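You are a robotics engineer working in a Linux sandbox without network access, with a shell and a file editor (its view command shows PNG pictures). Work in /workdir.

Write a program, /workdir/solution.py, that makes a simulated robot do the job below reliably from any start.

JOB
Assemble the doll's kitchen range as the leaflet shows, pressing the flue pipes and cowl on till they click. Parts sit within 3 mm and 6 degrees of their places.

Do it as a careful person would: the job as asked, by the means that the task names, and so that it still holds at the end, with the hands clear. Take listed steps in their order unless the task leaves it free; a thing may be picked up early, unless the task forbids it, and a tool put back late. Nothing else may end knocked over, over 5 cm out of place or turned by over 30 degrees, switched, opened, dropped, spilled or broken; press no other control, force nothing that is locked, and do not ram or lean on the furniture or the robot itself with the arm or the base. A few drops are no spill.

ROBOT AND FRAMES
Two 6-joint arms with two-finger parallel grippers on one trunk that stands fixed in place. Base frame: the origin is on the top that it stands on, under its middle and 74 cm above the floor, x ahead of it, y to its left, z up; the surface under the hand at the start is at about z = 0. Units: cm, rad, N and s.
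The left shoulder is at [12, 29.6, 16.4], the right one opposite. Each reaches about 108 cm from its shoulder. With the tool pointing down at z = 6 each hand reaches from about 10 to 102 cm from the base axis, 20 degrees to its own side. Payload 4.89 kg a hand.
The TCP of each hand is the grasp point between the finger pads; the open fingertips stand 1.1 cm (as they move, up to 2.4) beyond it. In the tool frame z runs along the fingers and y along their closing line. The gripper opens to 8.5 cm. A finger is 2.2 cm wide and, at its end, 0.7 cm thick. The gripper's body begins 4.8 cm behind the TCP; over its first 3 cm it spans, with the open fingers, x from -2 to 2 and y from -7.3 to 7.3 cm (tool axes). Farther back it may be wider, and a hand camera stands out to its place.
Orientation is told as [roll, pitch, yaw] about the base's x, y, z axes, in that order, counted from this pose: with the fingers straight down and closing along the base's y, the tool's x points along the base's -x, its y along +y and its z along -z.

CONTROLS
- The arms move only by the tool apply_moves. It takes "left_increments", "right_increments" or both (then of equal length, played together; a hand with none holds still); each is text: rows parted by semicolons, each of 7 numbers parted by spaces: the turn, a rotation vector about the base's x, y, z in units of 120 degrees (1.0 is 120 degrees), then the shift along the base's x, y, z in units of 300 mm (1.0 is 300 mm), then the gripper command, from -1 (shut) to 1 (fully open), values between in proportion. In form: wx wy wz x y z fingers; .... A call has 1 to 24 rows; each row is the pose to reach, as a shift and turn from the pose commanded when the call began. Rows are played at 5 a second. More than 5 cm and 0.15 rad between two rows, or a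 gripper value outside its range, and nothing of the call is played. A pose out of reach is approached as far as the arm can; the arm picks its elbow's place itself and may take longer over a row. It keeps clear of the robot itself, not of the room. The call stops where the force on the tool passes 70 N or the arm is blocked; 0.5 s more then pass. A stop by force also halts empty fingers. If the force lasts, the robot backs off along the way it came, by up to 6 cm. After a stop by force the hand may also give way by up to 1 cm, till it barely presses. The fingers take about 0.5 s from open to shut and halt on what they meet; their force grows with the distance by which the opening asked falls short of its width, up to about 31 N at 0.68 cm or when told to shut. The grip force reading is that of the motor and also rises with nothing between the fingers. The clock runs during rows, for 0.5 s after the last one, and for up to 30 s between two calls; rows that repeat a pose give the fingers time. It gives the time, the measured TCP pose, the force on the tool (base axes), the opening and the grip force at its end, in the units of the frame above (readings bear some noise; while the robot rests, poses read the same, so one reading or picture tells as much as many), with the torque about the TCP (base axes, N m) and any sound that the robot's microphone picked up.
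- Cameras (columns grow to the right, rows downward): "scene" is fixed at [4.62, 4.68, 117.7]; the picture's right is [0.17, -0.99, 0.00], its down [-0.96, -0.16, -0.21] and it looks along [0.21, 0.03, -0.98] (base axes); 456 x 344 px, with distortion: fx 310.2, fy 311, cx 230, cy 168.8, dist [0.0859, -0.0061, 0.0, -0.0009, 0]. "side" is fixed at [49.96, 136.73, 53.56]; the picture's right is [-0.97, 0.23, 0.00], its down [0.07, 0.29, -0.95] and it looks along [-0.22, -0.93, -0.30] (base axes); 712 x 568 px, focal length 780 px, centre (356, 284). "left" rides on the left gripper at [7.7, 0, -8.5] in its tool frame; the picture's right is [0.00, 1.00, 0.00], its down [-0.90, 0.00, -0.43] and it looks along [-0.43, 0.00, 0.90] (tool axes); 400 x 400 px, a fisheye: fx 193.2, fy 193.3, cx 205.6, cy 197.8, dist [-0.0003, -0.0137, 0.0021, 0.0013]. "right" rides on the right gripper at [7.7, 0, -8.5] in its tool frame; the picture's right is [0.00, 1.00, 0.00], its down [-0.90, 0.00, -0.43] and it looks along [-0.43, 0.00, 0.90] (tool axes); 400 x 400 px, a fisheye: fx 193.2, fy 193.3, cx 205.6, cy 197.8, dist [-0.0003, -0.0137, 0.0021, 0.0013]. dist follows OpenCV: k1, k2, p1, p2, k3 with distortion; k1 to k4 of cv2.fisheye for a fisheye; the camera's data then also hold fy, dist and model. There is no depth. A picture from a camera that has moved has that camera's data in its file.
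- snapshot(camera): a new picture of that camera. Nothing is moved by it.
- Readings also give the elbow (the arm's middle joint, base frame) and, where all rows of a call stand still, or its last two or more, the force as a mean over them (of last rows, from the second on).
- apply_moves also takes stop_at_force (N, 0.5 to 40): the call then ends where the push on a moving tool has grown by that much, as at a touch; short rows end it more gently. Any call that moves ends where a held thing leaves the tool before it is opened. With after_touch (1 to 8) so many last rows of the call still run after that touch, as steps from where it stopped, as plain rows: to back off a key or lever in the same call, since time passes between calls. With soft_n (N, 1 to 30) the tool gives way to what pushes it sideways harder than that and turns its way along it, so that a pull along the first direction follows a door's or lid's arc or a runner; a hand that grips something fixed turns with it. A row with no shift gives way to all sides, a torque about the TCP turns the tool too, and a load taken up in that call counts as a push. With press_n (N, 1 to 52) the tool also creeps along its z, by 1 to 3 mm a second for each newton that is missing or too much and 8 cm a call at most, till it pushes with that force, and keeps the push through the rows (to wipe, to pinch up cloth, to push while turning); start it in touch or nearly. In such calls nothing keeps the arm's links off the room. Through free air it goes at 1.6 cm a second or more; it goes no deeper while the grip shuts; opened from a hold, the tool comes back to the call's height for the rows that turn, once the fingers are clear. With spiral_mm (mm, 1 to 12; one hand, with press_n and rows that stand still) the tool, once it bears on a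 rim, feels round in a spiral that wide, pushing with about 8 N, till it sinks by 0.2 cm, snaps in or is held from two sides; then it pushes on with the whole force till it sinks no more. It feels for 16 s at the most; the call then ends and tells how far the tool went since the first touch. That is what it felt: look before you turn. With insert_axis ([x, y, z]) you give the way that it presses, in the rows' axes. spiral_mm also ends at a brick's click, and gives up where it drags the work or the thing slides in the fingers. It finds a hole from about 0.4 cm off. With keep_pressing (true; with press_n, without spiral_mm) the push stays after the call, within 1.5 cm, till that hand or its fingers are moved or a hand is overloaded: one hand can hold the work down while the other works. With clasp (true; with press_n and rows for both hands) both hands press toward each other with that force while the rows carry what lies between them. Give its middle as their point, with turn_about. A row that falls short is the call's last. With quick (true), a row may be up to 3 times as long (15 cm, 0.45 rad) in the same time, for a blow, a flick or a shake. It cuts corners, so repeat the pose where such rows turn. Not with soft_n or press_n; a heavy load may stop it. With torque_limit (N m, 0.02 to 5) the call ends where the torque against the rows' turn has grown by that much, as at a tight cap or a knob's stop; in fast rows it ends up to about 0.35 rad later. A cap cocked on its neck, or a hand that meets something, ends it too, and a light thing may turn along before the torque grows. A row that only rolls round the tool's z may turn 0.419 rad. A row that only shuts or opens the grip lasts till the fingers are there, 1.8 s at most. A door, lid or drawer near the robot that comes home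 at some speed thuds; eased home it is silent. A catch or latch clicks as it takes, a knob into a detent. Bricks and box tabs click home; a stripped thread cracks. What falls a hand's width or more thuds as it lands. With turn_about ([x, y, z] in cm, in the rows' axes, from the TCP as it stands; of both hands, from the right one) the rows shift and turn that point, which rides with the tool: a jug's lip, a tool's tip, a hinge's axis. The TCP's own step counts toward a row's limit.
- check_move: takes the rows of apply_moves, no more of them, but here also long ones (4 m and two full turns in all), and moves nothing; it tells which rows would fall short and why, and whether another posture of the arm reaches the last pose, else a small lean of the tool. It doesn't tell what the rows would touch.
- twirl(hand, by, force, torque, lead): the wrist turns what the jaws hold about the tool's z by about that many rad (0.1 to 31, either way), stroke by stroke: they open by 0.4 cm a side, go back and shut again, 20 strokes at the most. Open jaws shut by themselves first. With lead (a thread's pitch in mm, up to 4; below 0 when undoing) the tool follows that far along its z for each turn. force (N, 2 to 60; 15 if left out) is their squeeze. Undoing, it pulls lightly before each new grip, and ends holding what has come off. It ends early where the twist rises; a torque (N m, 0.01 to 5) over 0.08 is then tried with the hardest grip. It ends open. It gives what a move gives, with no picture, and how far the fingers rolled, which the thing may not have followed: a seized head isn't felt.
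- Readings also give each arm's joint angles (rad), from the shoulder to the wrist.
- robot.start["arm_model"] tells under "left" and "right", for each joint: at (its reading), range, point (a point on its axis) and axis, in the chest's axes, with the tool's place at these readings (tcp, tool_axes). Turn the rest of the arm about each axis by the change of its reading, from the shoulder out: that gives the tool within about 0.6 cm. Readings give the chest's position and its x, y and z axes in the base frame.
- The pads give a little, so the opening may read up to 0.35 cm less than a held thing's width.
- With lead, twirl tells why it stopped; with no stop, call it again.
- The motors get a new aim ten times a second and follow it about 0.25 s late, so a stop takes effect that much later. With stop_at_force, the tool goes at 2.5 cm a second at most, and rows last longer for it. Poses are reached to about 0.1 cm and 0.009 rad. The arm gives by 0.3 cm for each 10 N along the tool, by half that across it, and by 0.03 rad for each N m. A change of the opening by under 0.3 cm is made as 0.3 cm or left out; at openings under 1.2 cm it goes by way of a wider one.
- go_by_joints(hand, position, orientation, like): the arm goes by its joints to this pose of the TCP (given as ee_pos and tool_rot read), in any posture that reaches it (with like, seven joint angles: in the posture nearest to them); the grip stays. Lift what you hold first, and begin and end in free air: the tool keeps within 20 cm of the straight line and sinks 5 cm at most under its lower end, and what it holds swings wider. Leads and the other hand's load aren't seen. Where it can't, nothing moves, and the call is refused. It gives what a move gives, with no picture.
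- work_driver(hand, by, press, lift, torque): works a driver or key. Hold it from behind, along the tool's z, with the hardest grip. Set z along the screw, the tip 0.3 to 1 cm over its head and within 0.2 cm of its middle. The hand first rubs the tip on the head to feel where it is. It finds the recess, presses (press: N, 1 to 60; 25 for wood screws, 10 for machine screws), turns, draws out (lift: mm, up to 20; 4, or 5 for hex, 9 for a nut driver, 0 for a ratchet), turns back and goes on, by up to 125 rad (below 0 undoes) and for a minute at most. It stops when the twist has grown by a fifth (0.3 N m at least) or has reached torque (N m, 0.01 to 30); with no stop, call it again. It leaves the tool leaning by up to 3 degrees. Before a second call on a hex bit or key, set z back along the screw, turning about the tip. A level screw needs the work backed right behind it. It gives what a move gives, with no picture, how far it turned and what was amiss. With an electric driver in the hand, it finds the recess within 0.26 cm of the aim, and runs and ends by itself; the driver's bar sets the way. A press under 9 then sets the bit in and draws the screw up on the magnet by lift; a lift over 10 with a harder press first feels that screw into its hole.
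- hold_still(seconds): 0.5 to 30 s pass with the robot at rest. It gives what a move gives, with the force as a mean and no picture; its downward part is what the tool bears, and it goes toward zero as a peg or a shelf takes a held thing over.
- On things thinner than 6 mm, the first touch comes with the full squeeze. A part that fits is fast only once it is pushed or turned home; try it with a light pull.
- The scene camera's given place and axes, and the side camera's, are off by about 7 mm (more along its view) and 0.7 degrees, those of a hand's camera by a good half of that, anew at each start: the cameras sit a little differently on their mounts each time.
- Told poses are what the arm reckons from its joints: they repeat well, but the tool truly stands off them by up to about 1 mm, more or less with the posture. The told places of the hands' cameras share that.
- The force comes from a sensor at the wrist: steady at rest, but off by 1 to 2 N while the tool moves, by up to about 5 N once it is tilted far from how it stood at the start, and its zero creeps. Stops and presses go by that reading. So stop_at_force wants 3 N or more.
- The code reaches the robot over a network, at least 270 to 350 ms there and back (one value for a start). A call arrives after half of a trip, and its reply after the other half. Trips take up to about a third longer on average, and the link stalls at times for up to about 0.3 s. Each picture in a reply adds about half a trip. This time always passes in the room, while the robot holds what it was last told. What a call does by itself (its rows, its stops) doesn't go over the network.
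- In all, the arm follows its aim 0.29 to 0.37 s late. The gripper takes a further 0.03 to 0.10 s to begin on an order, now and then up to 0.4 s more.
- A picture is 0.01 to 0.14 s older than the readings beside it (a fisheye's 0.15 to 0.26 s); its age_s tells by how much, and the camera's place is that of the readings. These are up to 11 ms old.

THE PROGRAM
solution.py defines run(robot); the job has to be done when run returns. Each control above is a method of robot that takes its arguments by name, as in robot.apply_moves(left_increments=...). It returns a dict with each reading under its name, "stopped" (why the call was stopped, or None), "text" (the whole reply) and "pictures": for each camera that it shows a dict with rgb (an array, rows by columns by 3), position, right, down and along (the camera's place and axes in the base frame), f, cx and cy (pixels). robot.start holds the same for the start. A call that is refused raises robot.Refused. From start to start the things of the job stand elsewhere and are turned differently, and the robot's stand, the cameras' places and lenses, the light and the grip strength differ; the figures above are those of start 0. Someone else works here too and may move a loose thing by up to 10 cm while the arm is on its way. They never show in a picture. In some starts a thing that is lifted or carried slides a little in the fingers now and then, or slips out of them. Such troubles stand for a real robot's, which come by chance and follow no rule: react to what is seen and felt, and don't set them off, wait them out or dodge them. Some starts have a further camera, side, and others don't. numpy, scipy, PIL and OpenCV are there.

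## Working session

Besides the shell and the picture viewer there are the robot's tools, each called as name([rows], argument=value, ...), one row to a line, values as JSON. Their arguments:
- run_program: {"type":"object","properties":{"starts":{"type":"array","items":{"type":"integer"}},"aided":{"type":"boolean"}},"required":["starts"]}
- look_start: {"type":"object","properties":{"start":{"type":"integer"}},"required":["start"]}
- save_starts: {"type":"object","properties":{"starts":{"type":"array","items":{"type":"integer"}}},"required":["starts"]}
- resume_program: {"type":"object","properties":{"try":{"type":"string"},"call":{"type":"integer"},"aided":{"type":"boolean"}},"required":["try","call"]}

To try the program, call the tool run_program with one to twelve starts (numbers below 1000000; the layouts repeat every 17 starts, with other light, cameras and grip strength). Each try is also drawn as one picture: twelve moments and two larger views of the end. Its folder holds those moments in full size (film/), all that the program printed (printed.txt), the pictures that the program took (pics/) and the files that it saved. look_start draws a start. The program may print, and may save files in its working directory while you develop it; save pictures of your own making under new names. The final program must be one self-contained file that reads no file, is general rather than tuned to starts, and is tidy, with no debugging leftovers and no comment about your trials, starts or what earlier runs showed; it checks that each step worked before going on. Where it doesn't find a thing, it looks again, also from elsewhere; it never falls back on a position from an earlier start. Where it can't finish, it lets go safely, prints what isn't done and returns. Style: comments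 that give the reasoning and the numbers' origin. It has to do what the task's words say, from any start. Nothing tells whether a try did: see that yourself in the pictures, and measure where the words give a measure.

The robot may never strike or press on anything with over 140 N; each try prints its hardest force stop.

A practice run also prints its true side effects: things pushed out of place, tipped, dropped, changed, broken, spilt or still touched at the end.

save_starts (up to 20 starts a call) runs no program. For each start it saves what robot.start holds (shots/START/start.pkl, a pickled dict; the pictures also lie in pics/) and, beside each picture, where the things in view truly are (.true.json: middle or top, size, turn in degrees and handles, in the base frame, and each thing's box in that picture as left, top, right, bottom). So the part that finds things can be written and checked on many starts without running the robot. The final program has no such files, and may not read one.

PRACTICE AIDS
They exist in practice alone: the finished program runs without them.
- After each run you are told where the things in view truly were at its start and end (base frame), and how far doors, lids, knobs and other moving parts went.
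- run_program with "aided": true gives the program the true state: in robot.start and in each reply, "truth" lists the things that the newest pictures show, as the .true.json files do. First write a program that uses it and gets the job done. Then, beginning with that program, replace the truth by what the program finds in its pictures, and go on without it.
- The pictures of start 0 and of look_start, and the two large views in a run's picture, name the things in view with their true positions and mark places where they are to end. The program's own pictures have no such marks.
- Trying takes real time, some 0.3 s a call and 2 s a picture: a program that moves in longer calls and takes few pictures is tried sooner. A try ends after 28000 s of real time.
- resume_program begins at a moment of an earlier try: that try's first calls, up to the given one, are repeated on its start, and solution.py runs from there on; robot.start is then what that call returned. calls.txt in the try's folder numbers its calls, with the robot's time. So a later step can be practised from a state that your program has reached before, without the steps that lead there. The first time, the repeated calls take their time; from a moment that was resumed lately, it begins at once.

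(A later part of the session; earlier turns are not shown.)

View /tmp/m0.png

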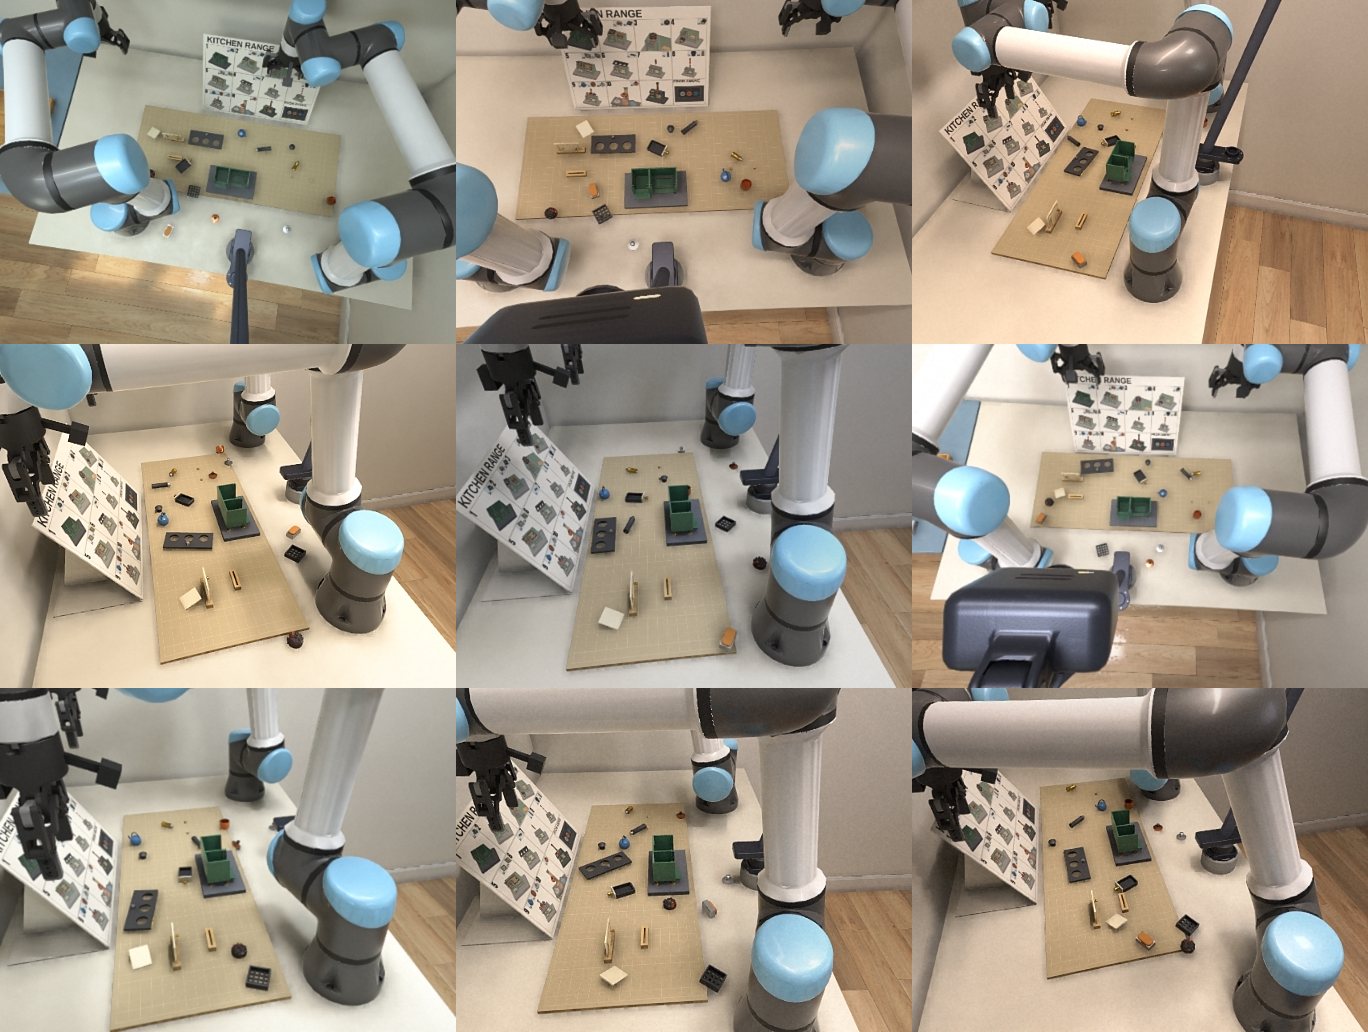

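View /tmp/m1.png

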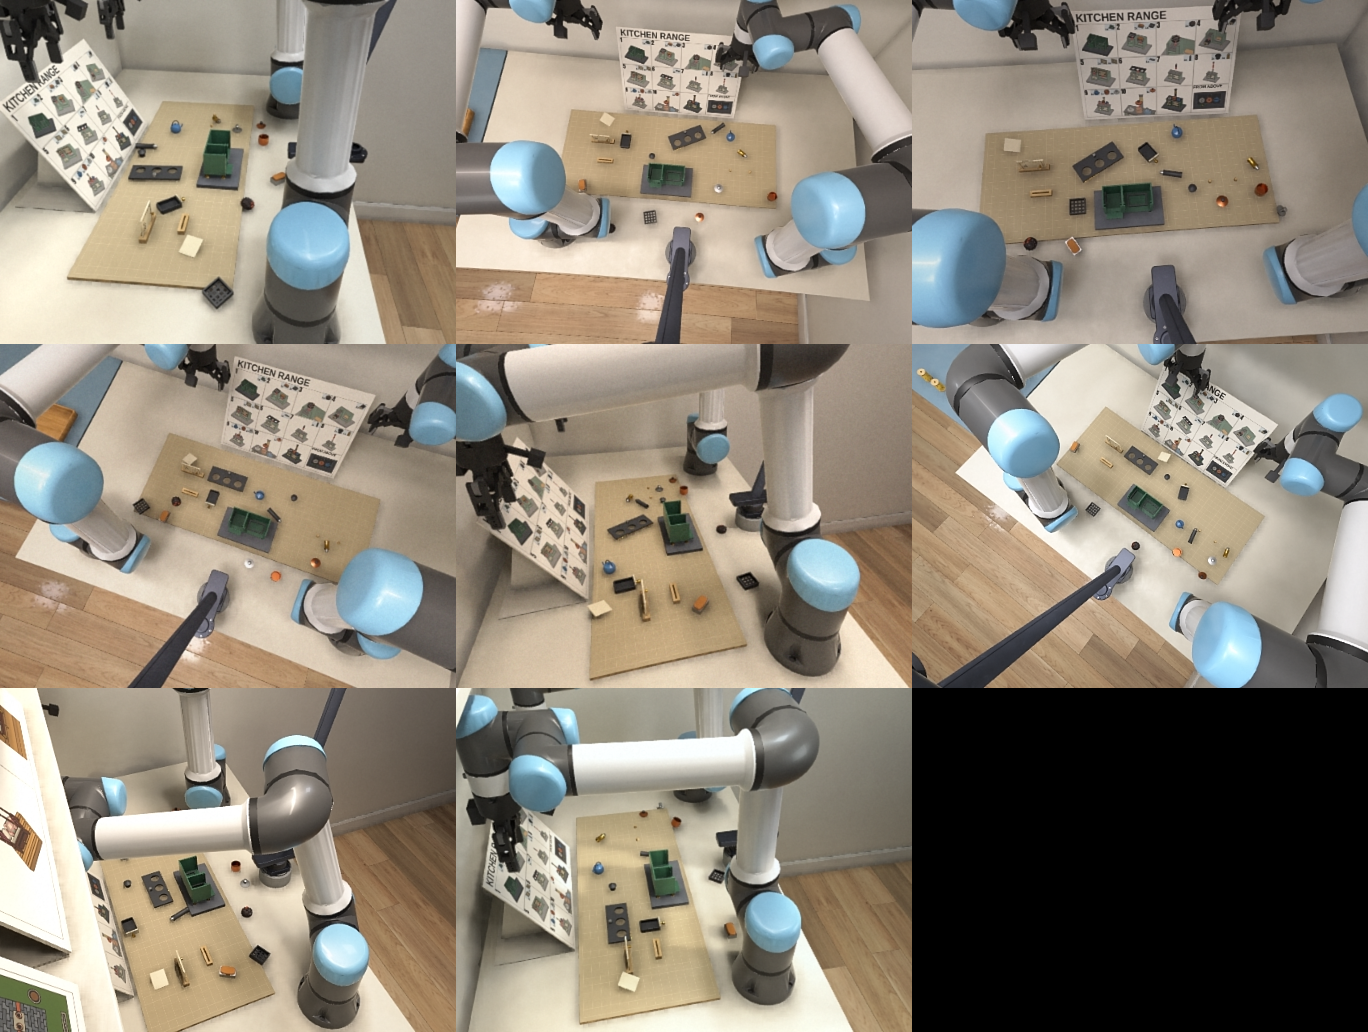

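```bash
mkdir -p /workdir/dev && cd /workdir && cat > dev/base0.py <<'E'
import numpy as np, pickle, time, os
from scipy.spatial.transform import Rotation as Rot
R0=np.diag([-1.,1.,-1.])
def rpy2R(r): return Rot.from_euler('xyz',r).as_matrix()@R0
def R2rpy(R): return Rot.from_matrix(R@R0.T).as_euler('xyz')
def RZ(d): return Rot.from_euler('z',d,degrees=True).as_matrix()
def RY(d): return Rot.from_euler('y',d,degrees=True).as_matrix()
def RX(d): return Rot.from_euler('x',d,degrees=True).as_matrix()
CAM_P=np.array([7.7,0,-8.5]); CAM_A=np.array([-.43,0,.903])
class B:
    def __init__(s,robot):
        s.r=robot; s.last=robot.start; s.g={'left':1.,'right':1.}; s.n=0; s.shots=[]
    def pose(s,h): return np.array(s.last[h+'_ee_pos']),rpy2R(s.last[h+'_tool_rot'])
    def rows(s,h,p,R,g=None,step=4.5):
        p0,Ra=s.pose(h); w=Rot.from_matrix(R@Ra.T).as_rotvec(); d=np.array(p)-p0
        n=int(max(1,np.ceil(np.linalg.norm(d)/step),np.ceil(np.linalg.norm(w)/.14)))
        g=s.g[h] if g is None else g
        return [list(w*k/n/np.radians(120))+list(d*k/n/30)+[g] for k in range(1,n+1)]
    def txt(s,rows): return '; '.join(' '.join('%.5f'%v for v in r) for r in rows)
    def move(s,h,p,R,g=None,step=4.5,**kw):
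        if g is not None: s.g[h]=g
        while True:
            rows=s.rows(h,p,R,g,step)
            s.last=s.r.apply_moves(**{h+'_increments':s.txt(rows[:24])},**kw)
            if len(rows)<=24 or s.last['stopped']: break
        q,Q=s.pose(h)
        e=np.linalg.norm(q-p); a=np.degrees(Rot.from_matrix(Q@R.T).magnitude())
        if e>.3 or a>1 or s.last['stopped']: print('move',h,np.round(p,1),'err',round(e,2),round(a,1),s.last['stopped'])
        return s.last
    def snap(s,h,tag=''):
        r=s.r.snapshot(camera=h)
        p=dict(r['pictures'][h]); p['tag']=tag; p['hand']=h; p['truth']=r.get('truth')
        p['read']={k:v for k,v in s.last.items() if k not in('pictures','truth')}
        s.shots.append(p); return r
    def look(s,h,target,dist,R,tag='',g=None):
        p=np.array(target)-R@CAM_A*dist-R@CAM_P
        s.move(h,p,R,g); return s.snap(h,tag)
    def save(s): pickle.dump(s.shots,open('shots.pkl','wb'))
E
cat dev/base0.py > solution.py; cat >> solution.py <<'E'
def run(robot):
    b=B(robot)
    print(os.getcwd(), [a for a in dir(robot) if not a.startswith('_')])
    r=b.move('right',[40,-4,30],R0)
    print(r['text']); print(r.keys(), r['pictures'].keys())
    r=b.snap('right'); print(r['text']); print(r.keys())
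    # leaflet: plane from (51.8,z0) to (71,26.5)
    n=np.array([-26.5,0,19.3]); n/=np.linalg.norm(n)
    R=RY(-28)@R0
    for row,t in enumerate([.72,.44,.17]):
        for y in [18,8,-3,-13]:
            c=np.array([51.8+19.3*t,y+.4,26.5*t])
            b.look('right',c+np.array([1.2,0,1.6]),17,R,'leaf')
    b.move('right',[40,-4,30],R0)
    b.save()
E
```

```text
(no output)
```

run_program(starts=[0], aided=true)

```text
start 0: the program ran to its end; ended at 35 s after 27 calls; force stops 0; side effects: none; picture: runs/002_start0/film.png
truly, at the start (base frame, cm): fire grate middle [18.4, 20.5, 1.6], turned 178.0 degrees; glowing coal heap middle [22.4, 37.9, 1.8], turned -165.0 degrees; loaf tin middle [2.7, 26.9, 1.1], turned 163.0 degrees; ash pan middle [28.0, 25.9, 1.8], turned 50.0 degrees; fire door panel middle [38.3, 39.8, 1.3], turned -114.0 degrees; oven door panel middle [37.0, 32.0, 3.7], turned -90.0 degrees; hob plate middle [39.1, 19.5, 1.9], turned -90.0 degrees; hotplate cover middle [10.4, -16.1, 1.1], turned 139.0 degrees; stew pot middle [23.2, -30.3, 2.2], turned 165.0 degrees; stew pot lid middle [9.9, 10.8, 1.0], turned -76.0 degrees; tiny kettle middle [43.6, 5.9, 3.0], turned -128.0 degrees; long flue pipe middle [38.9, -2.9, 1.7], turned -162.0 degrees; brass flue pipe middle [34.7, -16.2, 1.7], turned -116.0 degrees; flue cowl middle [41.4, -13.8, 2.0], turned -12.0 degrees; range leaflet middle [61.4, 2.4, 13.3], turned -90.0 degrees; beige project board middle [33.5, 7.0, 1.1], turned -90.0 degrees
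truly, at the end (base frame, cm): fire grate middle [18.4, 20.5, 1.6], turned 178.0 degrees; glowing coal heap middle [22.4, 37.9, 1.8], turned -165.0 degrees; loaf tin middle [2.7, 26.9, 1.1], turned 163.0 degrees; ash pan middle [28.0, 25.9, 1.8], turned 50.0 degrees; fire door panel middle [38.3, 39.8, 1.3], turned -114.0 degrees; oven door panel middle [37.0, 32.0, 3.7], turned -90.0 degrees; hob plate middle [39.1, 19.5, 1.9], turned -90.0 degrees; hotplate cover middle [10.4, -16.1, 1.1], turned 139.0 degrees; stew pot middle [23.2, -30.3, 2.2], turned 165.0 degrees; stew pot lid middle [9.9, 10.8, 1.0], turned -76.0 degrees; tiny kettle middle [43.6, 5.9, 3.0], turned -128.0 degrees; long flue pipe middle [38.9, -2.9, 1.7], turned -162.0 degrees; brass flue pipe middle [34.7, -16.2, 1.7], turned -116.0 degrees; flue cowl middle [41.4, -13.8, 2.0], turned -12.0 degrees; range leaflet middle [61.4, 2.4, 13.3], turned -90.0 degrees; beige project board middle [33.5, 7.0, 1.1], turned -90.0 degrees
/workdir/runs/002_start0 ['Refused', 'start']
time: 1.7
left_ee_pos: [56.51, 51.63, 26.48]
left_tool_rot: [0.002, 0.002, -0.002]
left_ft_force: [-0.1, 0.0, 0.0]
left_torque: [0.0, -0.01, 0.0]
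left_width: 8.52
left_grip_force: 0.0
left_joint angles: [-0.45, 0.031, 0.0, 1.751, 1.782, 1.573, -0.452]
left_elbow: [7.5, 41.9, 58.87]
right_ee_pos: [39.99, -4.03, 30.0]
right_tool_rot: [0.0, -0.004, 0.0]
right_ft_force: [-1.0, -0.5, -0.4]
right_torque: [0.08, -0.12, -0.02]
right_width: 8.52
right_grip_force: 0.0
right_joint angles: [0.576, 0.005, 0.0, 1.688, 1.695, 1.573, 0.574]
right_elbow: [5.81, -41.29, 58.91]
right joints allow a turn about the tool's z of: [2.443, -3.491]
chest position: [-0.0, -0.0, 16.42]
chest axes: [[1.0, -0.0001, 0.0], [0.0001, 1.0, 0.0], [0.0, 0.0, 1.0]]
dict_keys(['stopped', 'text', 'time', 'left_ee_pos', 'left_tool_rot', 'left_ft_force', 'left_torque', 'left_width', 'left_grip_force', 'left_joint angles', 'left_elbow', 'right_ee_pos', 'right_tool_rot', 'right_ft_force', 'right_torque', 'right_width', 'right_grip_force', 'right_joint angles', 'right_elbow', "right joints allow a turn about the tool's z of", 'chest position', 'chest axes', 'truth', 'pictures']) dict_keys([])
taken
dict_keys(['stopped', 'text', 'taken', 'truth', 'pictures'])
```

```bash
cd /workdir; ls runs/002_start0 runs/002_start0/pics | head -50; head -20 runs/002_start0/calls.txt | cut -c1-200; cat > dev/vw.py <<'E'
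import pickle,sys,numpy as np,cv2
def load(run): return pickle.load(open(f'/workdir/runs/{run}/shots.pkl','rb'))
def sheet(ims,cols,out):
    h,w=ims[0].shape[:2]; rows=-(-len(ims)//cols)
    W=np.zeros((rows*h,cols*w,3),np.uint8)
    for i,im in enumerate(ims): W[i//cols*h:i//cols*h+h,i%cols*w:i%cols*w+w]=im
    cv2.imwrite(out,W[...,::-1])
E
python3 -c "
import sys; sys.path.insert(0,'dev')
from vw import *
S=load('002_start0')
sheet([s['rgb'][::-1,::-1] for s in S[1:]],4,'/tmp/a.png')
"
```

```text
runs/002_start0:
calls.txt
film
film.png
pics
printed.txt
shots.pkl
solution.py

runs/002_start0/pics:
000_left.json
000_left.png
000_right.json
000_right.png
000_scene.json
000_scene.png
000_side.json
000_side.png
002_right.json
002_right.png
004_right.json
004_right.png
007_right.json
007_right.png
009_right.json
009_right.png
012_right.json
012_right.png
014_right.json
014_right.png
017_right.json
017_right.png
019_right.json
019_right.png
021_right.json
021_right.png
024_right.json
024_right.png
026_right.json
026_right.png
028_right.json
028_right.png
031_right.json
031_right.png
1 1.7 s apply_moves
2 2.1 s snapshot
3 4.9 s apply_moves
4 5.3 s snapshot
5 7.2 s apply_moves
6 7.5 s snapshot
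7 9.4 s apply_moves
8 9.8 s snapshot
9 11.8 s apply_moves
10 12.2 s snapshot
11 15.1 s apply_moves
12 15.5 s snapshot
13 17.4 s apply_moves
14 17.8 s snapshot
15 19.6 s apply_moves
16 20.0 s snapshot
17 21.9 s apply_moves
18 22.3 s snapshot
19 25.3 s apply_moves
20 25.7 s snapshot
```

View /tmp/a.png

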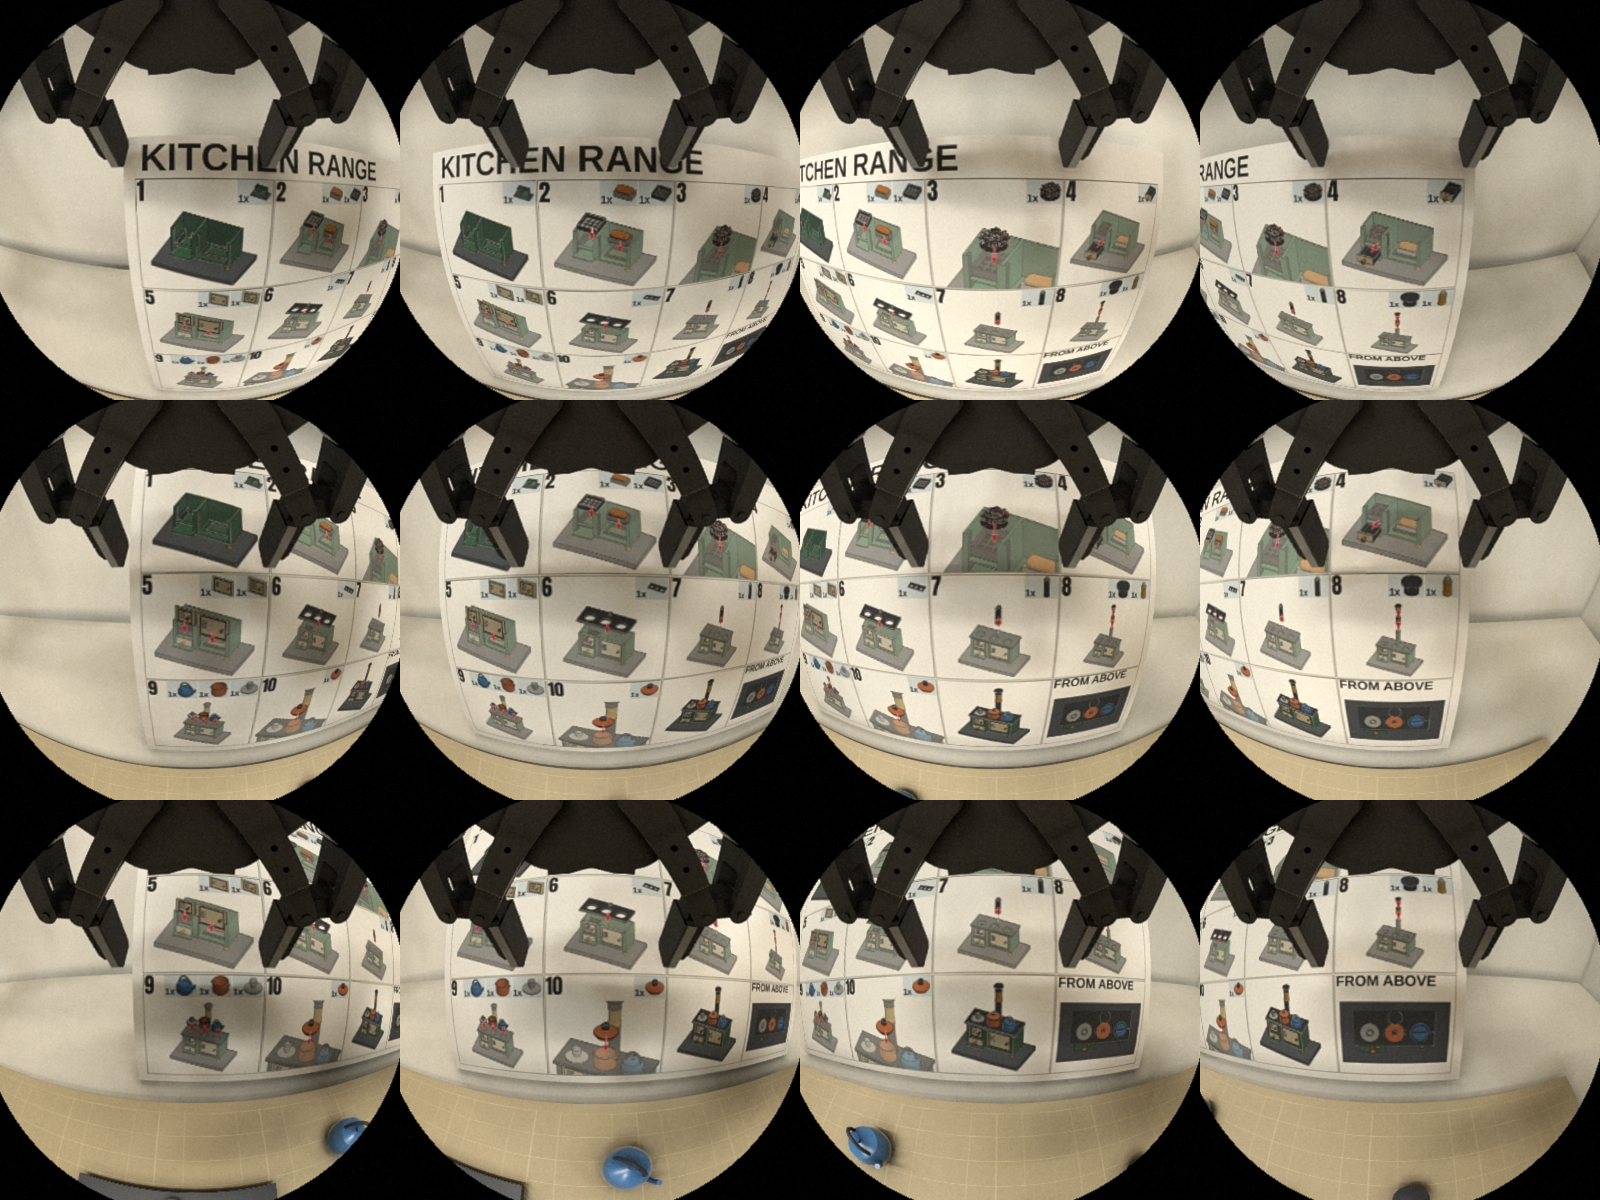

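```bash
cd /workdir; python3 -c "
import sys; sys.path.insert(0,'dev')
from vw import *
S=load('002_start0')
ims=[cv2.resize(s['rgb'][::-1,::-1][172:292,130:270],None,fx=3,fy=3,interpolation=cv2.INTER_LANCZOS4) for s in S[1:]]
sheet(ims,4,'/tmp/a.png')
"
```

```text
(no output)
```

View /tmp/a.png

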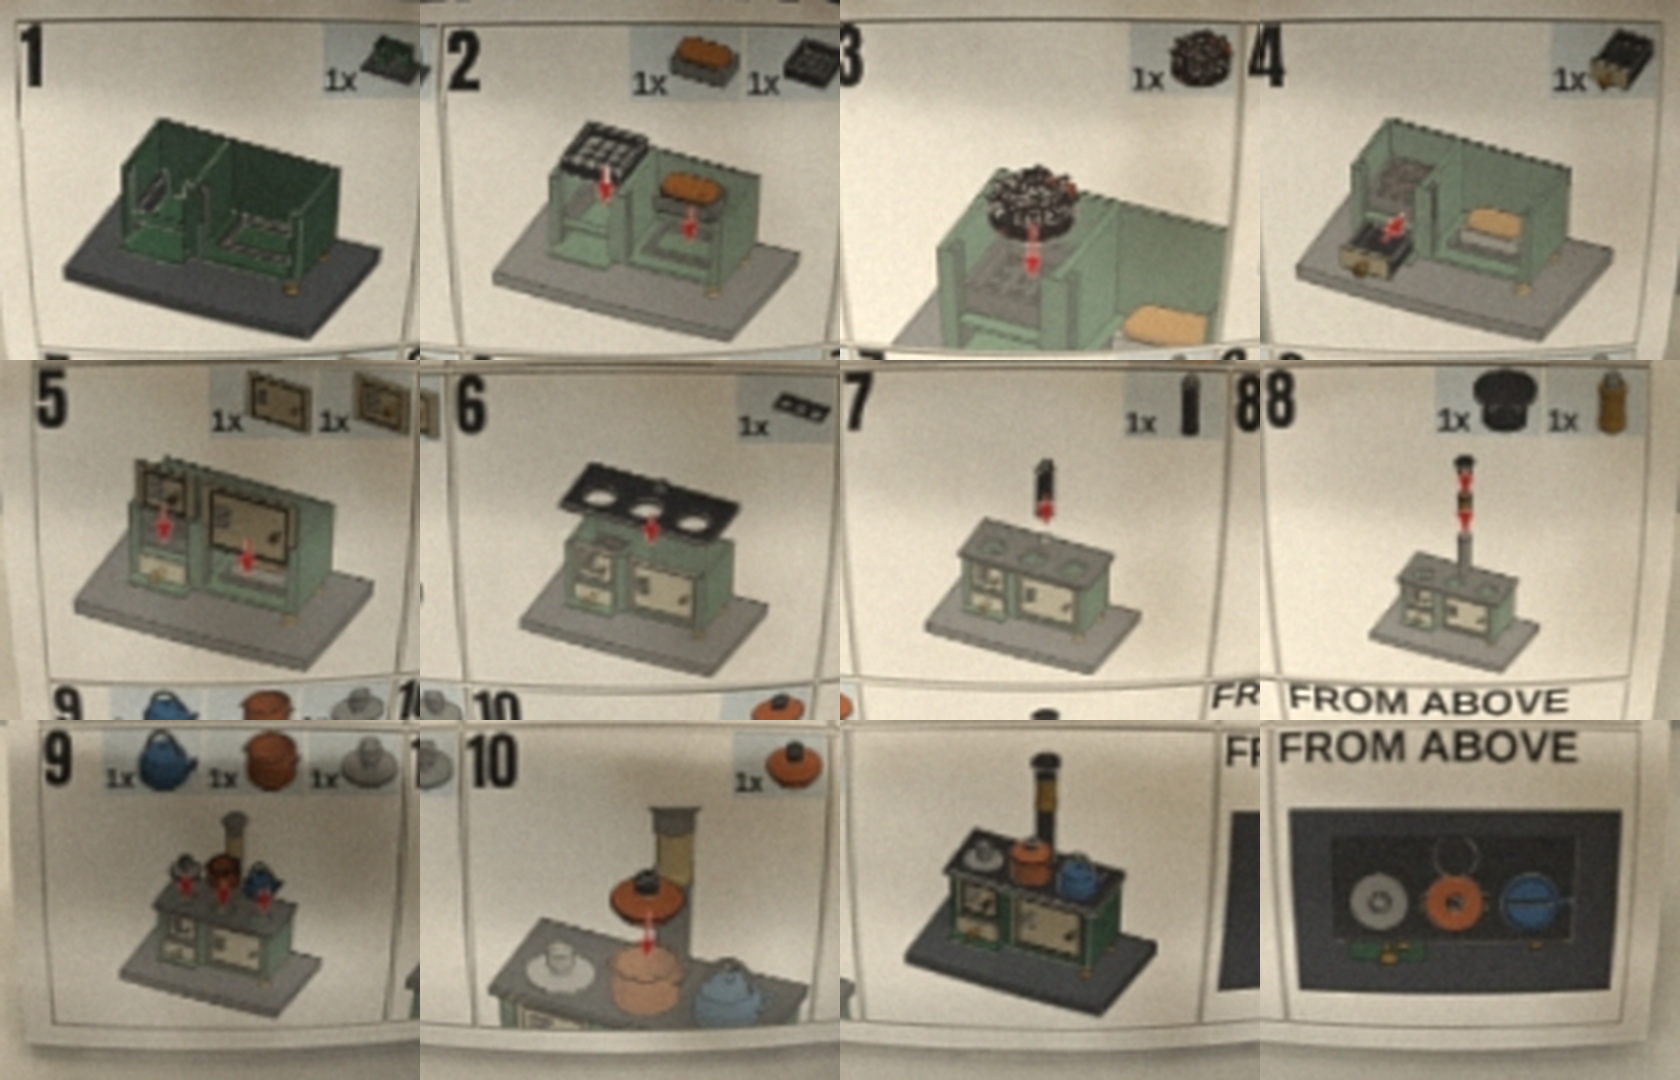

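```bash
cd /workdir; cat dev/base0.py > solution.py; cat >> solution.py <<'E'
def run(robot):
    b=B(robot)
    b.move('left',[40,52,35],R0)
    b.move('right',[35,-4,30],R0)
    C=np.array([24.3,7,6.])
    # top views with several yaws
    for yaw in [0,60,120,170,-60,-120]:
        R=RZ(yaw)@R0
        b.move('right',b.pose('right')[0]*[1,1,0]+[0,0,22],R)
        b.look('right',C,24,R,'range_top%d'%yaw)
    b.move('right',[30,7,22],R0)
    for y in [11,7,3]:
        b.look('right',[24.3,y,5],19,RY(25)@R0,'range_down')
    for y in [12,7,2]:
        b.look('right',[22.5,y,6.5],17,RY(-15)@R0,'range_front')
    for y in [12,7,2]:
        b.look('right',[21.5,y,7.5],15,RY(-35)@R0,'range_front2')
    b.move('right',[30,7,22],R0)
    for yaw in [45,90,-45,-90]:
        R=RZ(yaw)@RY(-20)@R0
        b.move('right',b.pose('right')[0]*[1,1,0]+[0,0,22],R)
        b.look('right',C,22,R,'range_side%d'%yaw)
        b.move('right',b.pose('right')[0]*[1,1,0]+[0,0,22],R)
    b.move('right',[30,7,22],R0)
    T={t['name']:np.array(t['centre']) for t in robot.start['truth']}
    for name in ['hob plate','ash pan','fire grate','tiny kettle','long flue pipe','brass flue pipe','flue cowl','stew pot lid','oven door panel','fire door panel','glowing coal heap']:
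        for yaw,tl in [(0,20),(0,-25),(80,-25),(-80,-25)]:
            R=RZ(yaw)@RY(tl)@R0
            d=17 if tl>0 else 14
            if name in('fire grate','stew pot lid') and tl<0: d=19
            if name=='stew pot lid' and yaw==0 and tl<0: continue
            if name=='tiny kettle' and yaw==0: continue
            p=T[name]+[0,0,1]-R@CAM_A*d-R@CAM_P
            b.move('right',b.pose('right')[0]*[1,1,0]+[0,0,16],b.pose('right')[1])
            b.move('right',p*[1,1,0]+[0,0,16],R)
            b.move('right',p,R,stop_at_force=None) if False else b.move('right',p,R)
            b.snap('right',name)
    b.move('right',b.pose('right')[0]*[1,1,0]+[0,0,25],b.pose('right')[1])
    b.save()
E
```

```text
(no output)
```

run_program(starts=[0], aided=true)

```text
start 0: the program ran to its end; ended at 318 s after 222 calls; force stops 0; side effects: none; picture: runs/003_start0/film.png
truly, at the start (base frame, cm): fire grate middle [18.4, 20.5, 1.6], turned 178.0 degrees; glowing coal heap middle [22.4, 37.9, 1.8], turned -165.0 degrees; loaf tin middle [2.7, 26.9, 1.1], turned 163.0 degrees; ash pan middle [28.0, 25.9, 1.8], turned 50.0 degrees; fire door panel middle [38.3, 39.8, 1.3], turned -114.0 degrees; oven door panel middle [37.0, 32.0, 3.7], turned -90.0 degrees; hob plate middle [39.1, 19.5, 1.9], turned -90.0 degrees; hotplate cover middle [10.4, -16.1, 1.1], turned 139.0 degrees; stew pot middle [23.2, -30.3, 2.2], turned 165.0 degrees; stew pot lid middle [9.9, 10.8, 1.0], turned -76.0 degrees; tiny kettle middle [43.6, 5.9, 3.0], turned -128.0 degrees; long flue pipe middle [38.9, -2.9, 1.7], turned -162.0 degrees; brass flue pipe middle [34.7, -16.2, 1.7], turned -116.0 degrees; flue cowl middle [41.4, -13.8, 2.0], turned -12.0 degrees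; range leaflet middle [61.4, 2.4, 13.3], turned -90.0 degrees; beige project board middle [33.5, 7.0, 1.1], turned -90.0 degrees
truly, at the end (base frame, cm): fire grate middle [18.4, 20.5, 1.6], turned 178.0 degrees; glowing coal heap middle [22.4, 37.9, 1.8], turned -165.0 degrees; loaf tin middle [2.7, 26.9, 1.1], turned 163.0 degrees; ash pan middle [28.0, 25.9, 1.8], turned 50.0 degrees; fire door panel middle [38.3, 39.8, 1.3], turned -114.0 degrees; oven door panel middle [37.0, 32.0, 3.7], turned -90.0 degrees; hob plate middle [39.1, 19.5, 1.9], turned -90.0 degrees; hotplate cover middle [10.4, -16.1, 1.1], turned 139.0 degrees; stew pot middle [23.2, -30.3, 2.2], turned 165.0 degrees; stew pot lid middle [9.9, 10.8, 1.0], turned -76.0 degrees; tiny kettle middle [43.6, 5.9, 3.0], turned -128.0 degrees; long flue pipe middle [38.9, -2.9, 1.7], turned -162.0 degrees; brass flue pipe middle [43.2, -18.5, 1.7], turned -111.0 degrees; flue cowl middle [41.4, -13.8, 2.0], turned -12.0 degrees; range body middle [24.2, 7.0, 5.1], turned -90.0 degrees; beige project board middle [33.5, 7.0, 1.1], turned -90.0 degrees
.9 None
move right [27.5  3.  13. ] err 8.44 132.9 None
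move right [21.1 12.  13.2] err 9.88 131.3 None
move right [21.1  7.  13.2] err 8.64 131.3 None
move right [21.1  2.  13.2] err 10.06 130.8 None
move right [19.6 12.  12.3] err 10.95 132.0 None
move right [19.6  7.  12.3] err 9.83 131.4 None
move right [19.6  2.  12.3] err 11.17 131.2 None
move right [30  7 22] err 5.07 129.1 None
move right [25.4  7.6 22. ] err 1.95 173.7 None
move right [20.4  3.1 16.1] err 7.77 173.1 None
move right [25.2  7.7 22. ] err 1.98 173.1 None
move right [20.4 10.8 22. ] err 2.33 0.3 None
move right [27.8 25.9 16. ] err 1.52 23.6 None
move right [27.8 25.9  7.3] err 8.88 23.5 None
move right [28.  25.7 16. ] err 0.62 36.4 None
move right [28.  25.7  7.3] err 8.78 36.4 None
move right [28.  26.1 16. ] err 0.56 102.0 None
move right [28.  26.1  7.3] err 8.76 102.0 None
move right [21.1 20.5 16. ] err 9.07 41.3 None
move right [21.1 20.5  8.9] err 11.52 41.3 None
move right [14.3 20.5 16. ] err 15.11 23.6 None
move right [14.3 20.5 10.2] err 16.17 23.6 None
move right [17.7 16.5 16. ] err 13.06 53.9 None
move right [17.7 16.5 10.2] err 14.2 53.9 None
move right [17.7 24.5 16. ] err 9.38 102.4 None
move right [17.7 24.5 10.2] err 11.04 102.4 None
move right [ 9.2 14.8 16. ] err 6.39 126.5 None
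move right [ 9.2 14.8  9.6] err 8.99 126.5 None
move right [39.7 32.  16. ] err 27.82 46.2 None
move right [39.7 32.  11. ] err 28.13 45.7 None
move right [36.8 32.  16. ] err 25.43 36.4 None
move right [36.8 32.   9.2] err 26.33 36.4 None
move right [37.  31.8 16. ] err 25.42 47.7 None
move right [37.  31.8  9.2] err 26.33 47.7 None
move right [37.  32.2 16. ] err 25.71 114.5 None
move right [37.  32.2  9.2] err 26.58 114.5 None
move right [41.  39.8 16. ] err 33.91 45.7 None
move right [41.  39.8  8.6] err 34.71 45.7 None
move right [38.1 39.8 16. ] err 31.97 36.4 None
move right [38.1 39.8  6.8] err 33.29 36.4 None
move right [38.3 39.6 16. ] err 31.92 47.7 None
move right [38.3 39.6  6.8] err 33.23 47.7 None
move right [38.3 40.  16. ] err 32.25 114.5 None
move right [38.3 40.   6.8] err 33.52 114.5 None
move right [25.1 37.9 16. ] err 23.98 45.7 None
move right [25.1 37.9  9.1] err 24.96 45.7 None
move right [22.2 37.9 16. ] err 23.25 36.4 None
move right [22.2 37.9  7.3] err 24.85 36.4 None
move right [22.4 37.7 16. ] err 23.07 47.7 None
move right [22.4 37.7  7.3] err 24.67 47.7 None
move right [22.4 38.1 16. ] err 23.51 114.5 None
move right [22.4 38.1  7.3] err 25.09 114.5 None
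```

```bash
cd /workdir; head -12 runs/003_start0/printed.txt; python3 -c "
import sys; sys.path.insert(0,'dev')
from vw import *
S=load('003_start0')
for i,s in enumerate(S[:22]): print(i,s['tag'],s['read']['right_ee_pos'],s['read']['right_tool_rot'],s['read']['right_joint angles'])
print(S[5]['read']['text'][-700:])
sheet([s['rgb'][::-1,::-1] for s in S[:20]],5,'/tmp/a.png')
"
```

```text
move right [26.8  6.5 22. ] err 1.57 72.7 None
move right [23.   9.3 19.2] err 4.71 72.3 None
move right [26.7  6.6 22. ] err 1.48 12.4 None
move right [25.6  9.3 19.2] err 2.77 11.9 None
move right [30  7 22] err 3.88 131.9 None
move right [27.5 11.  13. ] err 8.4 132.9 None
move right [27.5  7.  13. ] err 7.45 132.9 None
move right [27.5  3.  13. ] err 8.44 132.9 None
move right [21.1 12.  13.2] err 9.88 131.3 None
move right [21.1  7.  13.2] err 8.64 131.3 None
move right [21.1  2.  13.2] err 10.06 130.8 None
move right [19.6 12.  12.3] err 10.95 132.0 None
0 range_top0 [21.67, 6.98, 19.13] [-0.004, -0.002, 0.0] [1.0, 0.086, 0.0, 1.888, 1.972, 1.574, 0.998]
1 range_top60 [22.98, 4.73, 19.13] [0.004, 0.0, 1.047] [0.948, 0.044, 0.0, 1.934, 1.979, 1.567, -0.099]
2 range_top120 [25.61, 4.75, 19.21] [0.001, 0.002, 2.098] [0.908, 0.068, 0.0, 1.906, 1.97, 1.573, -1.192]
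3 range_top170 [26.85, 6.52, 19.2] [0.002, -0.007, 2.967] [0.906, 0.119, 0.0, 1.85, 1.963, 1.566, -2.061]
4 range_top-60 [26.7, 6.65, 20.42] [0.005, 0.0, -2.309] [0.915, 0.108, 0.0, 1.829, 1.937, 1.576, -3.06]
5 range_top-120 [26.49, 6.93, 20.37] [0.005, 0.0, -2.302] [0.922, 0.112, 0.0, 1.826, 1.937, 1.574, -3.061]
6 range_down [26.38, 7.08, 20.38] [0.014, 0.002, -2.295] [0.929, 0.115, 0.0, 1.82, 1.937, 1.585, -3.06]
7 range_down [26.27, 7.07, 20.39] [0.014, 0.002, -2.295] [0.93, 0.115, 0.0, 1.822, 1.937, 1.585, -3.058]
8 range_down [26.26, 7.17, 20.27] [0.014, 0.002, -2.295] [0.932, 0.119, 0.0, 1.822, 1.939, 1.585, -3.056]
9 range_front [26.15, 7.27, 20.28] [0.014, 0.002, -2.286] [0.934, 0.119, 0.0, 1.82, 1.939, 1.585, -3.063]
10 range_front [26.04, 7.23, 20.3] [0.014, 0.002, -2.286] [0.935, 0.117, 0.0, 1.822, 1.939, 1.585, -3.061]
11 range_front [25.92, 7.34, 20.25] [0.025, 0.002, -2.278] [0.944, 0.12, 0.0, 1.82, 1.939, 1.597, -3.061]
12 range_front2 [25.81, 7.42, 20.14] [0.031, -0.002, -2.27] [0.949, 0.124, 0.0, 1.817, 1.936, 1.6, -3.063]
13 range_front2 [25.6, 7.5, 20.14] [0.043, 0.0, -2.262] [0.96, 0.126, 0.0, 1.815, 1.937, 1.613, -3.061]
14 range_front2 [25.46, 7.59, 20.06] [0.049, -0.007, -2.262] [0.965, 0.131, 0.0, 1.81, 1.93, 1.62, -3.056]
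15 range_side45 [25.24, 7.66, 20.05] [0.061, -0.005, -2.244] [0.976, 0.133, 0.0, 1.81, 1.932, 1.632, -3.063]
16 range_side90 [24.25, 1.48, 16.09] [0.0, -0.351, 1.569] [0.747, -0.112, 0.0, 2.285, 2.417, 1.318, -0.791]
17 range_side-45 [20.42, 10.85, 16.07] [-0.005, -0.344, -0.787] [1.196, 0.298, 0.0, 1.714, 1.864, 1.883, 2.005]
18 range_side-90 [24.31, 12.5, 16.06] [0.003, -0.356, -1.573] [1.082, 0.429, 0.0, 1.484, 1.599, 1.738, 2.681]
19 hob plate [41.81, 19.46, 9.19] [-0.002, 0.349, -0.005] [0.77, 0.723, 0.0, 1.21, 1.677, 1.33, 0.744]
20 hob plate [38.89, 19.51, 7.36] [0.002, -0.445, 0.004] [1.012, 0.599, 0.0, 1.656, 2.505, 1.943, 0.962]
21 hob plate [39.07, 19.31, 7.43] [-0.001, -0.435, 1.396] [0.798, 0.522, 0.0, 1.822, 2.71, 1.332, -0.553]
e: 0.0
left_joint angles: [-0.67, -0.391, 0.0, 1.873, 1.482, 1.574, -0.672]
left_elbow: [-6.3, 31.41, 55.69]
right_ee_pos: [26.49, 6.93, 20.37]
right_tool_rot: [0.005, 0.0, -2.302]
right_ft_force: [-0.3, -0.1, -0.4]
right_torque: [0.01, -0.03, -0.02]
right_width: 8.52
right_grip_force: 0.0
right_joint angles: [0.922, 0.112, 0.0, 1.826, 1.937, 1.574, -3.061]
right_elbow: [8.3, -37.8, 58.6]
right hand out of reach, approached as far as the arm can: row 1 (row 1: joint 6 at its end (1 is at the shoulder); short by 1.3 cm and 0.105 rad)
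right joints allow a turn about the tool's z of: [6.109, 0.0]
chest position: [-0.0, -0.0, 16.42]
chest axes: [[1.0, 0.0, 0.0], [0.0, 1.0, 0.0], [0.0, 0.0, 1.0]]
```

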